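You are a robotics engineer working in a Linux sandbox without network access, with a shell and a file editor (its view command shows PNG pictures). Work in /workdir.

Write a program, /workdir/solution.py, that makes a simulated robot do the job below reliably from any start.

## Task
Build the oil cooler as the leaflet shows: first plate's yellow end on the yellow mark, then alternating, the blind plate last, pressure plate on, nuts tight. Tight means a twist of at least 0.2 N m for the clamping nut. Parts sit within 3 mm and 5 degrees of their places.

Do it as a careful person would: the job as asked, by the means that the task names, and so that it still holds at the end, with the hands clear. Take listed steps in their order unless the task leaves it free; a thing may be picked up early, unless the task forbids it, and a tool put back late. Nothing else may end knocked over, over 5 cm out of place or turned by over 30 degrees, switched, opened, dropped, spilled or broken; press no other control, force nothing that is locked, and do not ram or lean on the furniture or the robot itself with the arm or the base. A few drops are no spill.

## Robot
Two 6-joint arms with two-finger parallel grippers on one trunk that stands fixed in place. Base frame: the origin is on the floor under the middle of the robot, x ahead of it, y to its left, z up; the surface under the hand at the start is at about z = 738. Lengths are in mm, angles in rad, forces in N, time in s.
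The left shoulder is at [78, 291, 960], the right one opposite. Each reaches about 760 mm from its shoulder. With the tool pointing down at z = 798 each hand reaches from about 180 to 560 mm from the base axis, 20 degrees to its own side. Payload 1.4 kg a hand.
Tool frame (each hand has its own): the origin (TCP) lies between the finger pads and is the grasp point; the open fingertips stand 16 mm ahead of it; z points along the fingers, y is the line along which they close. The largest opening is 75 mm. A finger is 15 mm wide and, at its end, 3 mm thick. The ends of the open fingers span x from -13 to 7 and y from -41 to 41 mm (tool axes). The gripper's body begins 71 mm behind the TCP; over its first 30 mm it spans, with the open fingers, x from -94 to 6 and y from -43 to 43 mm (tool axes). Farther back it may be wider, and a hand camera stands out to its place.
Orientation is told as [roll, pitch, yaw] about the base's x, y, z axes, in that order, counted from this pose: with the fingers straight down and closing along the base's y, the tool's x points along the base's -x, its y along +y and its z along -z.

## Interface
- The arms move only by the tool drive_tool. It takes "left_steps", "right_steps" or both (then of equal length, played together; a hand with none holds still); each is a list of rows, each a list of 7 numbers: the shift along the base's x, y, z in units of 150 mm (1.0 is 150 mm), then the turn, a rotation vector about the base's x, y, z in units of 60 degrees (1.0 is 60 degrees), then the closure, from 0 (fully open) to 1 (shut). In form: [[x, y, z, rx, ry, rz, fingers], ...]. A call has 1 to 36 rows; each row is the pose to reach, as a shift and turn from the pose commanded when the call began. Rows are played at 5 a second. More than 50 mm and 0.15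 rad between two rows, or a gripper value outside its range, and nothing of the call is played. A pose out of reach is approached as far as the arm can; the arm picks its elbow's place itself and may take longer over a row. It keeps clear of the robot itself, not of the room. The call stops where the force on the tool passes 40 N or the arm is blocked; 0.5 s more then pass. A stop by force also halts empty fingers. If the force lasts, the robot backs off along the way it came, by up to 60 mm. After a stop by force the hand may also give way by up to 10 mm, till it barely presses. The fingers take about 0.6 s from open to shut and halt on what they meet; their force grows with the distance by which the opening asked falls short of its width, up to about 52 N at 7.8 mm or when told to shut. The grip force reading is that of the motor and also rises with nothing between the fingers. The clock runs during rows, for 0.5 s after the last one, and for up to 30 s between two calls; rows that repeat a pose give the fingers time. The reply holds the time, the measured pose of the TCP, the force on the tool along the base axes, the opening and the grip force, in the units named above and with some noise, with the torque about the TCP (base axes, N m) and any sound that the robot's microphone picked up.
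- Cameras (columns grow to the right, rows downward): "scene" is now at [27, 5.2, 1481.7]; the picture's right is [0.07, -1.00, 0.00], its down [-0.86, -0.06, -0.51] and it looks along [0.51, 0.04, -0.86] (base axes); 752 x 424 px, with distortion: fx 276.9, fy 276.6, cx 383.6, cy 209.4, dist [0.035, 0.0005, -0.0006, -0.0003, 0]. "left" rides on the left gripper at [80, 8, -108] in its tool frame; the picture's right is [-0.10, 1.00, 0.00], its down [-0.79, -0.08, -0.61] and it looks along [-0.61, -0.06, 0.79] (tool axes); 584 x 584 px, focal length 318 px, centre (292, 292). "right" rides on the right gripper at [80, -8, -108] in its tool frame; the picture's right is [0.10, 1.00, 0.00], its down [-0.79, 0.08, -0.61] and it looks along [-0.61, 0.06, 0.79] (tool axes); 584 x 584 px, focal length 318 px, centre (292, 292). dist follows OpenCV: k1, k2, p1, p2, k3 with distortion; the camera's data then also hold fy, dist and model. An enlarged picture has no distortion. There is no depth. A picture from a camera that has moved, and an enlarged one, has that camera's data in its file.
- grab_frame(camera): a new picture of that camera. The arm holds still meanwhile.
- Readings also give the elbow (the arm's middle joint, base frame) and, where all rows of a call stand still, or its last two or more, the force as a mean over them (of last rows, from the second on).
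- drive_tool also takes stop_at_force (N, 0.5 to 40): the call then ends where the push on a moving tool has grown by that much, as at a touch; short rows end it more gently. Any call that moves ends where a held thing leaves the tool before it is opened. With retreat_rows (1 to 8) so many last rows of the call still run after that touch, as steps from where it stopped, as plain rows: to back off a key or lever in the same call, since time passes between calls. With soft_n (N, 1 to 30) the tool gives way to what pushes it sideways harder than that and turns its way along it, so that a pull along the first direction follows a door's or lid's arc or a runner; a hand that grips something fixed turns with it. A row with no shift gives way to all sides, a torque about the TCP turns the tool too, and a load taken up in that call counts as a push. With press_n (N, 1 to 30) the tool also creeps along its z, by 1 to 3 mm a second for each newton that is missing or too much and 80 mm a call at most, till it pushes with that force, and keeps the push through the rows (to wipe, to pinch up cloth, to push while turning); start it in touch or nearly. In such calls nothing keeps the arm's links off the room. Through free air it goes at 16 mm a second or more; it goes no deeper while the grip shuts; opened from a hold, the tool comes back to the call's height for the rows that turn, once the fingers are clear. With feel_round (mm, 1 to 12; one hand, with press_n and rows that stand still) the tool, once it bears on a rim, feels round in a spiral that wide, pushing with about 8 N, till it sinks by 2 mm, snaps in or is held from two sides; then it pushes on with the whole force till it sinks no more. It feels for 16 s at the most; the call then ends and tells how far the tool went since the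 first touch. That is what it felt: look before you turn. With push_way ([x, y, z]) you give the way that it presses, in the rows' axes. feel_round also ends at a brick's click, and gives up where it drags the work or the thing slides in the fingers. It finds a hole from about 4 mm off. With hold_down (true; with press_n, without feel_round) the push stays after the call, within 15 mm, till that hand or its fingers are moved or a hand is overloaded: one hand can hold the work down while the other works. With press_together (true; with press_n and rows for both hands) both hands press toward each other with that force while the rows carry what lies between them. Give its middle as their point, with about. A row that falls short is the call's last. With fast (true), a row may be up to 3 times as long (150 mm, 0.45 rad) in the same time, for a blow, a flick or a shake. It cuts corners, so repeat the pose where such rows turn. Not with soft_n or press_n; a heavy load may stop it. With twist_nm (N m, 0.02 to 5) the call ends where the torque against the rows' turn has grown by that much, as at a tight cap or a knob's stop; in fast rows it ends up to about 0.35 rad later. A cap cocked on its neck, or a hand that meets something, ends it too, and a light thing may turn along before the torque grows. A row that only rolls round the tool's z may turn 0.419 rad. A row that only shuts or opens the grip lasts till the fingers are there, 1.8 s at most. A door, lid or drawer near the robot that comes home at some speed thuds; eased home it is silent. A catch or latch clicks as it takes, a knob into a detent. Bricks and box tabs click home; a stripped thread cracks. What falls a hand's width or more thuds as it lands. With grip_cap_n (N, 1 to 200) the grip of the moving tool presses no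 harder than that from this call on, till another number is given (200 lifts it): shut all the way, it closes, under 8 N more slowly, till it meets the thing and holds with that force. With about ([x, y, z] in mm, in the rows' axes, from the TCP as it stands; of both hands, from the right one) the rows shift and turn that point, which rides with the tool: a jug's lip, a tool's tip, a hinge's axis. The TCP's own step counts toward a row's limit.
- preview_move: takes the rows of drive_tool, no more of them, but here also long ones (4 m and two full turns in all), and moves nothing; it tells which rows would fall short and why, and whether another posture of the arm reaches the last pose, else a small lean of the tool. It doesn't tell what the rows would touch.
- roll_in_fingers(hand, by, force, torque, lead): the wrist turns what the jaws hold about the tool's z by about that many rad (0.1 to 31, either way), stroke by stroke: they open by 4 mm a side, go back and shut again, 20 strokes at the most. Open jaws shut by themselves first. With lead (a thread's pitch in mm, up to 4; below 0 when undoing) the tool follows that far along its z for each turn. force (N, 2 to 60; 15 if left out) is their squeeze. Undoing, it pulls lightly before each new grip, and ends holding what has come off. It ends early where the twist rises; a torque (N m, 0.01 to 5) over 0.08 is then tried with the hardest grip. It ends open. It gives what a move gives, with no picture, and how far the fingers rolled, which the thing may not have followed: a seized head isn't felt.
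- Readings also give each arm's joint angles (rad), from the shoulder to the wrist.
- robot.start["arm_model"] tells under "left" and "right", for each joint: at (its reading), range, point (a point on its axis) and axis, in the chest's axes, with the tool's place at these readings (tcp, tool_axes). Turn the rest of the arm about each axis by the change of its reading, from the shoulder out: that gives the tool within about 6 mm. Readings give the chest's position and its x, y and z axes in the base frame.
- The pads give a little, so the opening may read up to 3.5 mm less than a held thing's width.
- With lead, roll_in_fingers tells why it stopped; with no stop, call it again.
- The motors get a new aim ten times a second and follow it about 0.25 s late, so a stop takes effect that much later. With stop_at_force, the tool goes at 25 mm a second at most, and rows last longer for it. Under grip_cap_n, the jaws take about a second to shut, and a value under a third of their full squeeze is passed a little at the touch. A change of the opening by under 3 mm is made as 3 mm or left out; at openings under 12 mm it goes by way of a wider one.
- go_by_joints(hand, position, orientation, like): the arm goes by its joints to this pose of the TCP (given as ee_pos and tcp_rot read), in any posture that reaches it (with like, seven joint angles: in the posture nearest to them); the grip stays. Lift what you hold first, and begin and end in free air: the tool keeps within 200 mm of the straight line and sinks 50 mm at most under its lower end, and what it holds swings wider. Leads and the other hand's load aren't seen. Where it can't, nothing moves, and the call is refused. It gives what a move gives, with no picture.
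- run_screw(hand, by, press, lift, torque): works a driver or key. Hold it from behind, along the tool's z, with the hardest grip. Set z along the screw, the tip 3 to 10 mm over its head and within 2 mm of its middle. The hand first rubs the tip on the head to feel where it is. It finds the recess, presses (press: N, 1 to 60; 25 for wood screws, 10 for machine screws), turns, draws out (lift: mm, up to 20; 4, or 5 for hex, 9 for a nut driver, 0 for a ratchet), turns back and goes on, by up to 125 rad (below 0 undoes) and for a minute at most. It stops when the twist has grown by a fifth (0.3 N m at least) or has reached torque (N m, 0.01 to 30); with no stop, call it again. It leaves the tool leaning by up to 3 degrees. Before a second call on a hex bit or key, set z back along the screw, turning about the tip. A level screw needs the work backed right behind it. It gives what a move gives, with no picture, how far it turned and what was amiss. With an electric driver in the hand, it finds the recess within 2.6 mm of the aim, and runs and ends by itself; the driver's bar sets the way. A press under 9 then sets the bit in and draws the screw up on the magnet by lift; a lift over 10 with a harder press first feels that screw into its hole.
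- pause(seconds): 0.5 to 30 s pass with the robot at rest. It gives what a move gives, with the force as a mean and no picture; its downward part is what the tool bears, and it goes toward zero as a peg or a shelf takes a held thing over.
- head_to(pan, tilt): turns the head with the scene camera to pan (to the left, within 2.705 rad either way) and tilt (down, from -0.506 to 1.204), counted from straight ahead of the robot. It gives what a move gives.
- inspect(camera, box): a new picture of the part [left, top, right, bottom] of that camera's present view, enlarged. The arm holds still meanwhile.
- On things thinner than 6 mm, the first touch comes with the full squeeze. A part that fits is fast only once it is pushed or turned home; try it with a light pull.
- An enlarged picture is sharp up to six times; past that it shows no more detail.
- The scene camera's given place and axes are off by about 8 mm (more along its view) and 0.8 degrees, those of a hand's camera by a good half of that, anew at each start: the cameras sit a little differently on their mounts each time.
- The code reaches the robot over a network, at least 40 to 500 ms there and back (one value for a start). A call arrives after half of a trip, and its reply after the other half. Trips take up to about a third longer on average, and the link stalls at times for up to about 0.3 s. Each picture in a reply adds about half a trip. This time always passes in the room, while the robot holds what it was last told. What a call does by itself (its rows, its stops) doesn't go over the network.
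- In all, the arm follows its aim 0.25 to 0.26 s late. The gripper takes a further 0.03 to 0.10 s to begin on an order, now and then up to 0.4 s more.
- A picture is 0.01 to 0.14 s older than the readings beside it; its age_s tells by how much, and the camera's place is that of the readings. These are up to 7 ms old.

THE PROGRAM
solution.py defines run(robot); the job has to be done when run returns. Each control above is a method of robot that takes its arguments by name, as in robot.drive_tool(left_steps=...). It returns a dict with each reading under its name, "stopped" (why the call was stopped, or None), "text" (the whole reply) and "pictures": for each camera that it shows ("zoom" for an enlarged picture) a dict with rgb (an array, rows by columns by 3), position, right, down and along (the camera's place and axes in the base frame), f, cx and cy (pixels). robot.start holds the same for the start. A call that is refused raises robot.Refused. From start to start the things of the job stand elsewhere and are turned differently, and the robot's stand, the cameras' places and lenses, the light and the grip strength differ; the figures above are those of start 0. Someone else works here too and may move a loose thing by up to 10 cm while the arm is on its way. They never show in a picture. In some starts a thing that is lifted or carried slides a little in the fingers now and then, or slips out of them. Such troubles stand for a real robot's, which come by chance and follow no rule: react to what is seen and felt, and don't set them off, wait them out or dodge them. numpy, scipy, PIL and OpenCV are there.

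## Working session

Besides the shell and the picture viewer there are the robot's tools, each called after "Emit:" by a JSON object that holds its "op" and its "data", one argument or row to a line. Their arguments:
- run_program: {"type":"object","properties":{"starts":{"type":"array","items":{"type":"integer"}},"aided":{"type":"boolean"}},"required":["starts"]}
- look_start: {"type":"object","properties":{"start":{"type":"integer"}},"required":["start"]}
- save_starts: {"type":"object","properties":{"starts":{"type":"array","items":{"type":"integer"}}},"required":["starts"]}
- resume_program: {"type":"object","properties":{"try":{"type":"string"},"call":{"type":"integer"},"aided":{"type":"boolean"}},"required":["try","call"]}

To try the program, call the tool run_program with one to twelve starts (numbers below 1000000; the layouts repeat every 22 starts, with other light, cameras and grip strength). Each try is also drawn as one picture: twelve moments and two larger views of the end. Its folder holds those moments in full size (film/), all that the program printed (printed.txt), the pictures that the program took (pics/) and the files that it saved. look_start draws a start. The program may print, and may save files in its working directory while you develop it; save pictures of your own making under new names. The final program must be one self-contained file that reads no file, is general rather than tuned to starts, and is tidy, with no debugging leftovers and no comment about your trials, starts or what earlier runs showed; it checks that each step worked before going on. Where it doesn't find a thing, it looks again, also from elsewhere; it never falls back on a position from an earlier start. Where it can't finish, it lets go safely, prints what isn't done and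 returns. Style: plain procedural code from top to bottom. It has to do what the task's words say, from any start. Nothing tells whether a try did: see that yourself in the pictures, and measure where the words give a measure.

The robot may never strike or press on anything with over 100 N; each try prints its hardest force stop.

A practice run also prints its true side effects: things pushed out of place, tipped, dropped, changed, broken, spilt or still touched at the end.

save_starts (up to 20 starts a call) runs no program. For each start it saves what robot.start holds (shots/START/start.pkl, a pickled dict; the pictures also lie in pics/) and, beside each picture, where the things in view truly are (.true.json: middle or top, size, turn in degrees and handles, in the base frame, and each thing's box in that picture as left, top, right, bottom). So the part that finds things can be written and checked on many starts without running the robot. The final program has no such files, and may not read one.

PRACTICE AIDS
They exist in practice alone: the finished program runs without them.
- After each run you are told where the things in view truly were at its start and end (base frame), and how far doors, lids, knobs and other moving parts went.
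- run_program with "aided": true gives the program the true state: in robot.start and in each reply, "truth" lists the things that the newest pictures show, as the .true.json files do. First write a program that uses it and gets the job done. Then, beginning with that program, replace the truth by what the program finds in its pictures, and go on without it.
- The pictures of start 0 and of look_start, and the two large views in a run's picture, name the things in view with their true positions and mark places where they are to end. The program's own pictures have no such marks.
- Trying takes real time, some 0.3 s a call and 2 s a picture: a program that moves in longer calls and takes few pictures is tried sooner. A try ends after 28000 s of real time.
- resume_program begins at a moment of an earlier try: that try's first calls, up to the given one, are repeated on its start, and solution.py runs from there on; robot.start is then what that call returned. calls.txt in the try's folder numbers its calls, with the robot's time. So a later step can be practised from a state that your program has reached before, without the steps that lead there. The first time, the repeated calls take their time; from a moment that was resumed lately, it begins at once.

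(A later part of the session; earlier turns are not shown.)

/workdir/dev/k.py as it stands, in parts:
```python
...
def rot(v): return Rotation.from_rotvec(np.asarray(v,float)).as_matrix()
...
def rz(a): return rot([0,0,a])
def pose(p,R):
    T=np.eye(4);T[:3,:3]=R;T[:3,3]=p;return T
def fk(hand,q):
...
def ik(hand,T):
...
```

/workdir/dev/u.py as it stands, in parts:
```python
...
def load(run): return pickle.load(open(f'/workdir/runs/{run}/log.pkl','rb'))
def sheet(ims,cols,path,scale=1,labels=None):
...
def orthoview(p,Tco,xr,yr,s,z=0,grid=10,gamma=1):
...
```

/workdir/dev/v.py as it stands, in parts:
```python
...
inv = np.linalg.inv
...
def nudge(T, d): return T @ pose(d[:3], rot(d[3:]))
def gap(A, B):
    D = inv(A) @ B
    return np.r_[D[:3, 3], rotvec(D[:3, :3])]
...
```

View /workdir/dev/a.png

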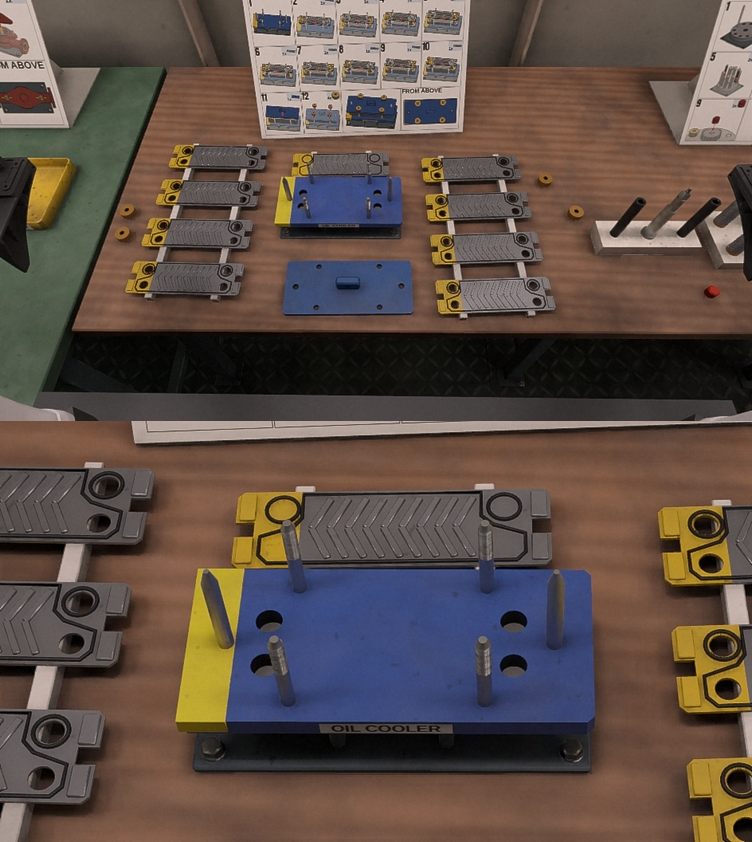

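```bash
cd /workdir/dev; cat t3.py; cat t4.py; python -c "
from u import *
ims=[];lab=[]
for s in (0,4,13):
  L=load('008_start%d'%s)
  for i in (7,8,11): ims.append(L[i]['p']['rgb']);lab.append(str(s)+L[i]['cam']+L[i]['tag'])
sheet(ims,3,'a.png',.7,lab)
"
```

```text
from u import *
from v import *
from scipy.optimize import least_squares
np.set_printoptions(suppress=True,linewidth=200,precision=2)
D=pickle.load(open('t2.pkl','rb'))
M=pose([78.14,7.31,-106.96],rot(np.radians([-28.45,-31.38,91.79])))
J6=[0,1,3,4,5,6]
for runs in (('005_start3','006_start3'),('006_start25',),('006_start47',)):
    S=[d for d in D if d[0][0] in runs and d[0][2]=='scene'][0]
    W=S[1]@S[2];print('scene',W[:3,3],np.degrees(Rotation.from_matrix(W[:3,:3]).as_euler('xyz')))
    W=pose(W[:3,3],rz(np.arctan2(W[1,0],W[0,0])));W[2,3]=791
    V=[d for d in D if d[0][0] in runs and d[0][2]=='left']
    Q=[ik('left',d[1]@inv(M))[0] for d in V]
    def res(x,full=False):
        B=nudge(W,np.r_[x[12:15],0,0,x[15]]);r=[]
        for q,d in zip(Q,V):
            qq=q.copy();qq[J6]+=x[:6]
            Tm=fk('left',qq);Tt=B@inv(d[2])@inv(nudge(M,x[6:12]))
            if full: r.append(np.r_[Tt[:3,3]-Tm[:3,3],np.degrees(rotvec(Tt[:3,:3]@Tm[:3,:3].T)),np.degrees(ik('left',Tt)[0]-q)[J6],np.degrees([q[1]+q[3]+q[4]-np.pi,q[5]-np.pi/2,q[6]])])
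            else: r.append(gap(Tm,Tt)*[1,1,1,200,200,200])
        return np.array(r) if full else np.r_[np.ravel(r),x[:6]/.05,x[6:9]/3,x[9:12]/.008,x[12:14]/10,x[14]/.5,x[15]/.01]
    s=least_squares(res,np.zeros(16),loss='soft_l1',f_scale=.5)
    print('dq',np.degrees(s.x[:6]),'mount',s.x[6:9],np.degrees(s.x[9:12]),nudge(M,s.x[6:12])[:3,3],'base',s.x[12:15],np.degrees(s.x[15]))
    r=res(s.x,True)
    print(r[:,:6].std(0))
    if len(runs)==2: print(np.round(r,1))
from u import *
np.set_printoptions(suppress=True,linewidth=200,precision=1)
J6=[0,1,3,4,5,6]
ims=[]
for run in ('007_start1','007_start9'):
    D=pickle.load(open(f'/workdir/runs/{run}/D.pkl','rb'))
    for hand in SIDE:
        d=[x for x in D if x[0]==hand]
        qc=np.array([ik(hand,x[2])[0] for x in d])[:,J6];qr=np.array([ik(hand,read_pose(x[3],hand))[0] for x in d])[:,J6]
        qj=np.array([x[3][hand+'_joint angles'] for x in d])[:,J6]
        print(run,hand,'ik-vs-joints',1000*(qr-qj).std(0),[(x[3][hand+'_gripper_width'],x[3][hand+'_grasp_force']) for x in d if x[1]=='grip'])
        qr=qj
        e=(qc-qr)*1000;dq=np.r_[np.zeros((1,6)),np.diff(qr,axis=0)]*1000
        tag=np.array([x[1] for x in d])
        for t in ('rand','ramp'):
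            for sg in (1,-1):
                m=[(tag==t)&(dq[:,j]*sg>2) for j in range(6)]
                print(' ',t,sg,np.array([e[m[j],j].mean() for j in range(6)]),np.array([e[m[j],j].std() for j in range(6)]))
        print('  dith',e[tag=='dith'].mean(0),e[tag=='dith'].std(0),'still',dq[tag=='still'].std(0))
        im=np.full((6*110,len(d)*6,3),255,np.uint8)
        for j in range(6):
            cv2.line(im,(0,j*110+55),(len(d)*6,j*110+55),(200,200,200))
            for i in range(len(d)):
                cv2.circle(im,(i*6+3,int(j*110+55-e[i,j]*2.5)),2,(255,0,0) if dq[i,j]>1.5 else (0,0,255) if dq[i,j]<-1.5 else (0,0,0),-1)
                if tag[i]!=tag[i-1]: cv2.line(im,(i*6,0),(i*6,660),(220,220,220));cv2.putText(im,tag[i],(i*6,10),0,.35,(0,0,0))
        ims.append(im)
sheet(ims[:2],2,'a.png')
```

View /workdir/dev/a.png

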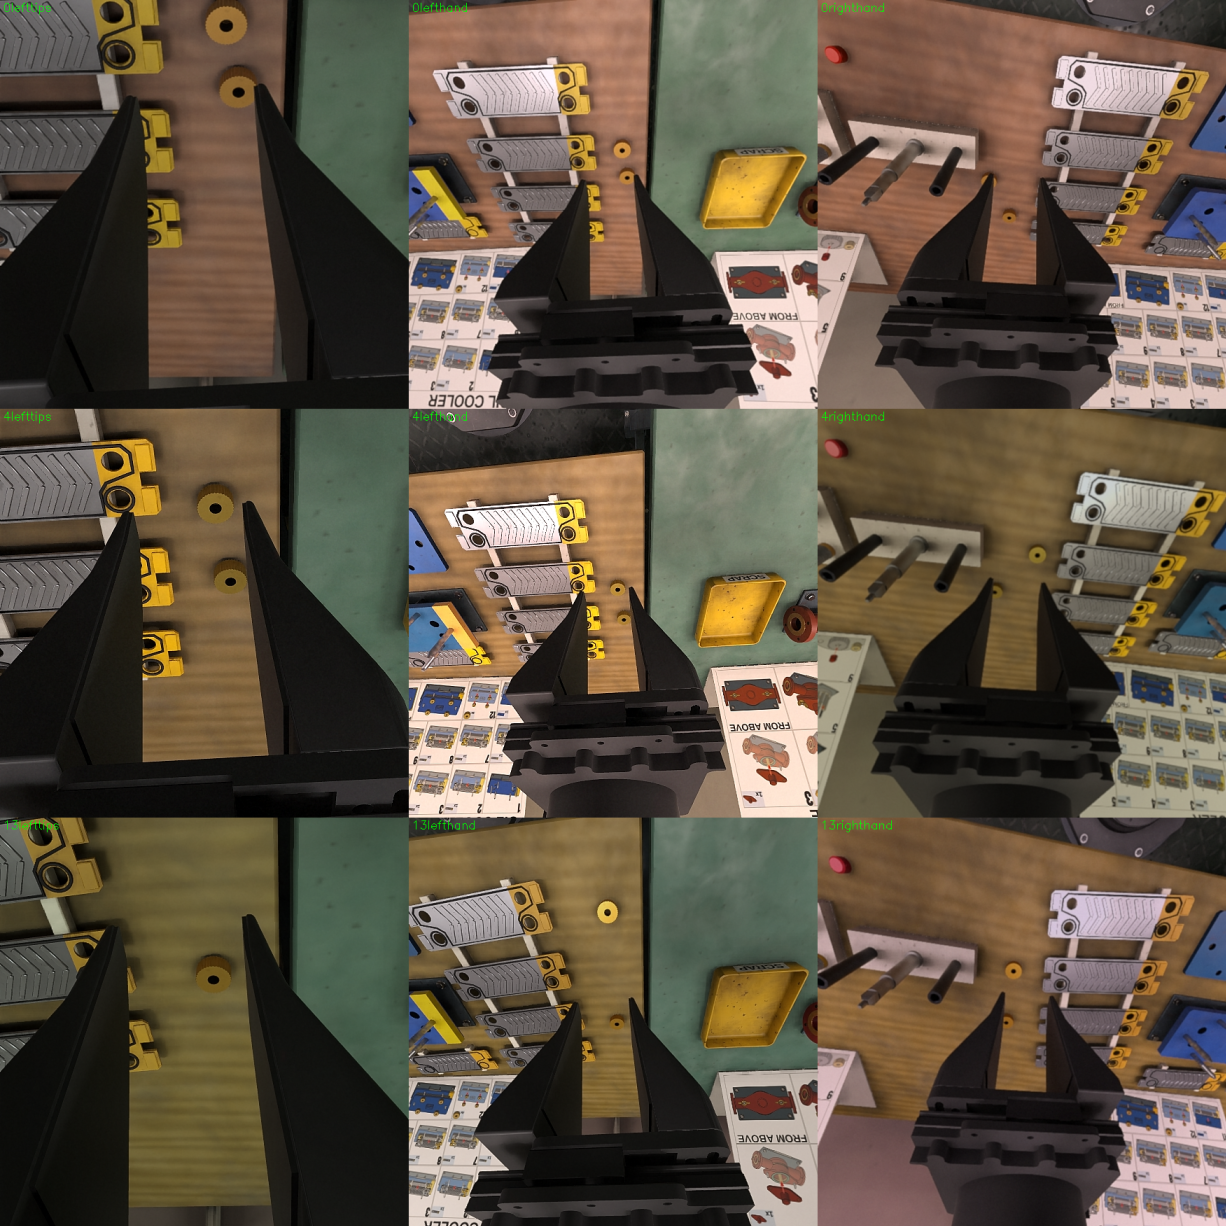

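```bash
cd /workdir/dev; cat > t7.py <<'E'
from u import *
from v import *
from scipy.optimize import least_squares
np.set_printoptions(suppress=True,linewidth=200,precision=2)
D=pickle.load(open('t2.pkl','rb'))
M=pose([78.14,7.31,-106.96],rot(np.radians([-28.45,-31.38,91.79])))
J6=[0,1,3,4,5,6]
out={}
for runs in (('005_start3','006_start3'),('006_start25',),('006_start47',)):
    S=[d for d in D if d[0][0] in runs and d[0][2]=='scene'][0]
    W=S[1]@S[2]
    W=pose(W[:3,3],rz(np.arctan2(W[1,0],W[0,0])))
    V=[d for d in D if d[0][0] in runs and d[0][2]=='left']
    Q=[ik('left',d[1]@inv(M))[0] for d in V]
    def res(x):
        B=nudge(W,np.r_[x[12:15],0,0,x[15]]);r=[]
        for q,d in zip(Q,V):
            qq=q.copy();qq[J6]+=x[:6]
            r.append(gap(fk('left',qq),B@inv(d[2])@inv(nudge(M,x[6:12])))*[2,2,2,400,400,400])
        return np.r_[np.ravel(r),x[:6]/.05,x[6:9]/4,x[9:12]/.008,x[12:15]/15,x[15]/.02]
    s=least_squares(res,np.zeros(16),loss='soft_l1',f_scale=1.5)
    L=load(runs[-1])
    print('dq',np.degrees(s.x[:6]),'mount',s.x[6:9],np.degrees(s.x[9:12]),'base',nudge(W,np.r_[s.x[12:15],0,0,0])[:3,3],[t['centre'] for t in L[0]['truth'] if t['name']=='blind plate'] if L[0]['truth'] else '')
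    print(np.sqrt(np.diag(inv(s.jac.T@s.jac)))*([57]*6+[1]*3+[57]*3+[1]*3+[57]))
    out[runs[-1]]=nudge(M,s.x[6:12])
    print([(e['cam'],e['r'][e['cam']+'_gripper_width'],e['p']['f']) for e in L if e['tag']=='tips'])
pickle.dump(out,open('t7.pkl','wb'))
E
python t7.py
```

```text
dq [ 1.08 -0.05 -0.35 -3.19  1.68  0.36] mount [ 1.85 -0.95 -5.97] [ 0.09  0.01 -0.09] base [505.01 129.07 792.98] 
[0.94 0.21 0.25 0.2  0.03 0.45 0.99 0.4  0.41 0.03 0.27 0.35 7.01 3.59 1.44 0.94]
[('left', 75.0, 929.3), ('left', 0.0, 929.3), ('left', 75.0, 929.3), ('left', 0.0, 929.3)]
dq [ 0.37  0.1  -0.4  -3.32  1.75  0.92] mount [-1.63  6.55 -7.88] [-0.25 -0.46 -0.31] base [507.45 134.59 792.95] 
[0.93 0.46 0.46 0.39 0.05 0.54 1.13 0.77 0.63 0.05 0.32 0.41 7.   3.8  3.   0.93]
[('left', 75.1, 929.3), ('left', 0.0, 929.3), ('left', 75.1, 929.3), ('left', 0.0, 929.3)]
dq [ 1.22  0.42 -0.82 -3.23  1.72  0.34] mount [ 3.54 -1.23 -2.47] [ 0.17 -0.29 -0.47] base [506.45 128.1  792.23] 
[0.96 0.28 0.31 0.27 0.04 0.55 1.19 0.44 0.38 0.04 0.33 0.43 7.21 3.75 1.91 0.96]
[('left', 75.1, 929.3), ('left', 0.0, 929.3), ('left', 74.5, 929.3), ('left', 0.0, 929.3)]
```

```bash
cd /workdir/dev; cat > t8.py <<'E'
from u import *
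from v import *
Ms=pickle.load(open('t7.pkl','rb'))
ims=[]
for run,M in Ms.items():
    L=[e for e in load(run) if e['tag']=='tips']
    row=[]
    for e in L[:2]:
        w=e['r']['left_gripper_width'];p=e['p']
        # plane x=6: axes (y, -z)
        T=inv(M)@pose([6,0,16],np.array([[0,1,0],[0,0,-1],[-1,0,0]]).T)
        ims.append(orthoview(p,T,(-60,60),(-10,60),5,gamma=.6))
    e=L[0];w=75
    T=inv(M)@pose([0,-w/2,16],np.array([[1,0,0],[0,0,-1],[0,1,0]]).T)
    ims.append(orthoview(e['p'],T,(-70,20),(-10,60),5,gamma=.6))
sheet(ims,3,'a.png')
E
python t8.py
```

```text
(no output)
```

View /workdir/dev/a.png

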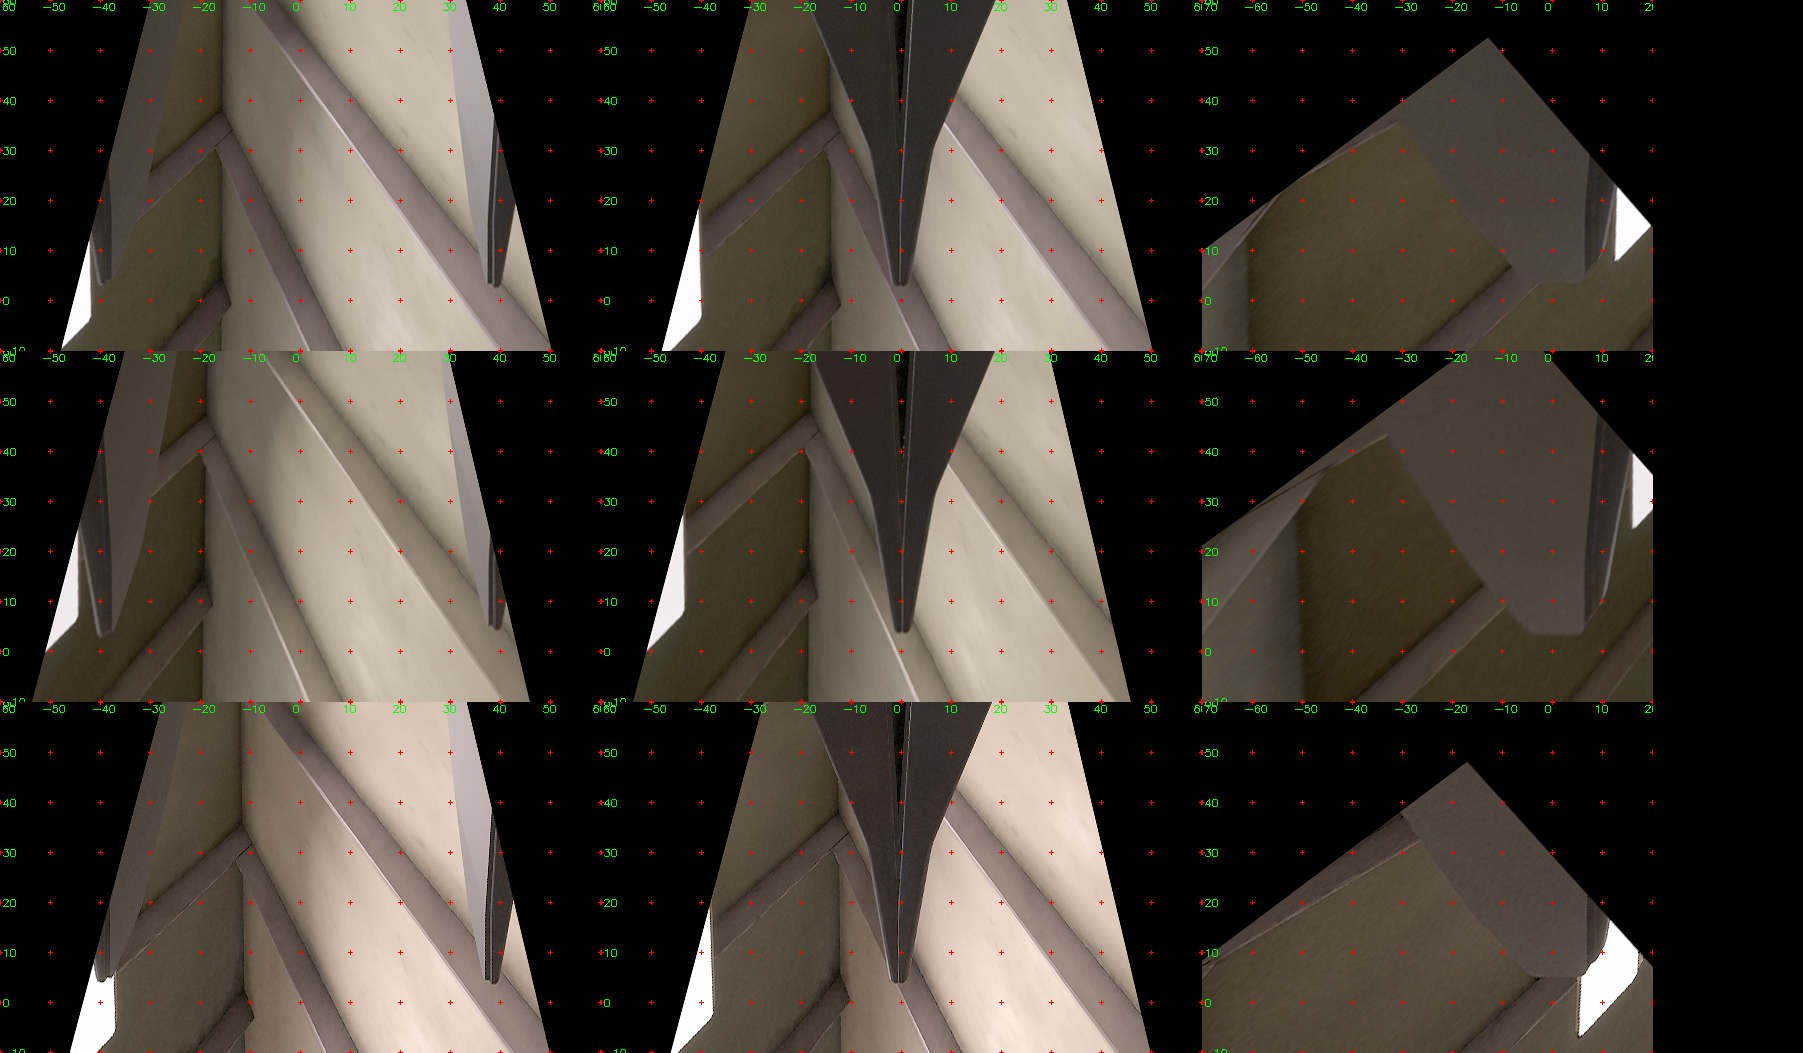

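```bash
cd /workdir/dev; python t4.py; cat exp4.py | head -50; python -c "
import pickle
s=pickle.load(open('/workdir/shots/0/start.pkl','rb'))
print([j['range'] for j in s['arm_model']['left']['joints']] if 'joints' in s['arm_model']['left'] else s['arm_model']['left'])
print({k:v for k,v in s['pictures']['left'].items() if k!='rgb'})"
```

```text
007_start1 left ik-vs-joints [0.7 1.  1.7 1.2 0.8 0.9] [(75.0, 0.0), (56.0, 0.0), (30.0, 0.1), (8.0, 0.1), (0.0, 44.9), (75.0, 0.1)]
  rand 1 [ 4.3 15.4  5.9  7.9  5.6  4.7] [2.3 3.9 6.5 6.  1.7 2.7]
  rand -1 [ -3.5 -13.7 -14.   -3.3  -4.7  -2.5] [2.4 6.3 6.8 5.1 2.9 1.6]
  ramp 1 [ 3.1  7.9 -2.4  0.9  4.8  4.4] [2.4 8.6 7.7 4.1 2.4 3.3]
  ramp -1 [-3.1 -9.  -5.9  1.8 -3.5 -5.4] [3.5 7.9 4.7 4.6 4.8 3.4]
  dith [-0.8 -2.3 -2.2  0.4 -0.2  0.2] [1.  2.6 4.5 3.9 1.6 1.9] still [0.3 1.3 0.  0.7 0.  0. ]
007_start1 right ik-vs-joints [0.6 1.  1.6 1.3 0.8 0.9] [(75.0, 0.0), (56.0, 0.0), (30.0, 0.0), (8.0, 0.0), (0.0, 44.9), (74.9, 0.0)]
  rand 1 [ 4.4 18.2  0.6 11.3  5.5  5.3] [1.9 6.2 6.5 7.  2.  2.9]
  rand -1 [ -3.3 -10.6 -21.1   0.6  -3.7  -4.4] [ 1.8  4.4 11.4  5.   2.3  2.1]
  ramp 1 [ 3.8 10.4 -3.1  3.1  4.6  7.1] [2.7 3.4 5.5 4.9 4.5 2.8]
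  ramp -1 [ -2.9 -10.   -7.    3.6  -4.   -3.6] [3.  5.1 5.3 4.9 2.7 3.3]
  dith [ 0.6  0.5 -7.6  4.4  0.5  0.2] [1.5 2.3 3.8 3.  1.5 1.8] still [0.  0.3 0.3 0.  0.  0. ]
007_start9 left ik-vs-joints [0.7 1.2 1.9 1.4 0.9 0.9] [(75.0, 0.0), (56.0, 0.0), (30.0, 0.0), (8.0, 0.1), (0.0, 46.5), (74.6, 0.0)]
  rand 1 [ 3.5 12.2  3.6  9.8  3.   4.9] [2.3 8.5 7.5 7.  2.7 2.5]
  rand -1 [ -3.3 -13.7 -13.6  -2.7  -6.3  -4.3] [ 2.8  4.4 11.2  4.4  2.9  3.2]
  ramp 1 [ 2.4  5.5 -0.1  0.3  2.9  3.7] [3.2 6.7 7.  3.9 2.8 3.2]
  ramp -1 [ -3.5 -11.6  -4.5  -0.5  -3.5  -5. ] [1.2 4.6 4.4 6.4 4.9 3.4]
  dith [-0.9 -1.4 -3.6  2.  -2.1  0. ] [1.6 3.6 4.3 4.5 1.8 2.2] still [0.  0.  0.  0.7 0.  0. ]
007_start9 right ik-vs-joints [0.8 1.2 1.9 1.5 1.  0.9] [(75.0, 0.0), (56.0, 0.0), (30.0, 0.0), (8.0, 0.1), (0.0, 46.7), (75.0, 0.1)]
  rand 1 [ 4.6 13.9  0.1  9.8  2.7  5.1] [ 2.5  8.7 10.8  7.8  2.   3.8]
  rand -1 [ -4.  -10.8 -16.3   1.4  -6.9  -6. ] [ 2.9  5.7 14.3  8.   1.6  2.1]
  ramp 1 [  2.    8.7 -10.6   5.3   2.2   3.7] [3.1 7.1 8.4 4.4 2.7 3.8]
  ramp -1 [ -4.4  -3.6 -10.4   6.8  -3.4  -5.4] [2.5 8.3 4.6 6.2 5.1 3.9]
  dith [-0.2  0.3 -8.6  5.2 -0.8  0.1] [2.  3.2 9.3 5.6 1.6 1.7] still [0.  0.3 0.3 0.  0.  0.3]
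def run(robot):
    st['r']=robot.start;st['robot']=robot
    rng=np.random.default_rng(1)
    D=[]
    for h in ('left','right'):
        s=SIDE[h]
        C=[read_pose(robot.start,h)]
        def play(Ts,g=0.0,tag=''):
            rows=[list((T[:3,3]-C[0][:3,3])/150)+list(rotvec(T[:3,:3]@C[0][:3,:3].T)/np.radians(60))+[g] for T in Ts]
            r=robot.drive_tool(**{h+'_steps':rows});st['r']=r;C[0]=Ts[-1]
            D.append((h,tag,Ts[-1],{k:v for k,v in r.items() if k!='pictures'}))
        def line(T):
            d=T[:3,3]-C[0][:3,3];w=rotvec(T[:3,:3]@C[0][:3,:3].T)
            n=int(max(1,np.ceil(np.linalg.norm(d)/20),np.ceil(np.linalg.norm(w)/.12)))
            return [pose(C[0][:3,3]+d*(i+1)/n,rot(w*(i+1)/n)@C[0][:3,:3]) for i in range(n)]
        play(line(pose([400,250*s,930],tool(0))),tag='far')
        for g in (0,.25,.6,.9,1,0):
            play([C[0]],g,'grip');pic(h,[172,200,412,440],'tips')
        for X,R in (([400,250*s,920],tool(0)),([490,100*s,900],tool(-90*s,-15))):
            T0=pose(X,R);play(line(T0),tag='far')
            for i in range(4): play([C[0]],tag='still')
            for i in range(14):
                play(line(pose(np.array(X)+rng.normal(0,1,3)*[12,12,12],rot(rng.normal(0,.03,3))@R)),tag='rand')
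            play(line(T0),tag='far')
            for i in range(16):
                q=ik(h,T0)[0]+np.array([1,1,0,-1,1,1,1])*.003*(i+1);play([fk(h,q)],tag='ramp')
            for i in range(16):
                q=ik(h,T0)[0]+np.array([1,1,0,-1,1,1,1])*.003*(15-i);play([fk(h,q)],tag='ramp')
            for i in range(8):
                T=pose(np.array(X)+rng.normal(0,1,3)*[12,12,12],rot(rng.normal(0,.03,3))@R);q=ik(h,T)[0]
                f=np.array([.006,.014,0,-.009,.007,.006,.006])
                play(line(T)+[fk(h,q+f*a) for a in (1.3,1.3,-1.1,-1.1,.9,.9,-.7,-.7,0)],tag='dith')
    pickle.dump(LOG,open('log.pkl','wb'));pickle.dump(D,open('D.pkl','wb'))
{'at': [0.49079, 0.18361, 0.0, 1.52193, 1.43693, 1.5708, 0.4845], 'range': [[-2.58309, 3.01942], [-1.53589, 2.05949], [0.0, 0.0], [0.03491, 3.05433], [-1.53589, 1.53589], [0.03491, 3.10669], [-2.05949, 2.05949]], 'point': [[60.0, 300.0, -40.9], [77.6, 290.6, 0.0], [77.6, 290.6, 0.0], [120.2, 267.8, 259.6], [341.4, 149.6, 286.1], [376.2, 131.1, 212.0], [341.3, 149.7, 176.8]], 'axis': [[0.0, 0.0, -1.0], [0.4713, 0.882, 0.0], [0.0, 0.0, 0.0], [0.4713, 0.882, 0.0], [0.4713, 0.882, 0.0], [0.882, -0.4713, -0.001], [0.0009, -0.0004, 1.0]], 'slides': [False, False, False, False, False, False, False], 'tcp': [297.2, 150.0, 45.8], 'tool_axes': [[-1.0, 0.0063, 0.0009], [0.0063, 1.0, 0.0004], [-0.0009, 0.0004, -1.0]]}
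{'position': array([ 219.1,  157.8, 1112.8]), 'right': array([1.058e-01, 9.944e-01, 7.000e-04]), 'down': array([ 0.7871, -0.0842,  0.6111]), 'along': array([ 0.6078, -0.0641, -0.7916]), 'f': 318.3, 'cx': 292.0, 'cy': 292.0, 'age_s': 0.042}
```

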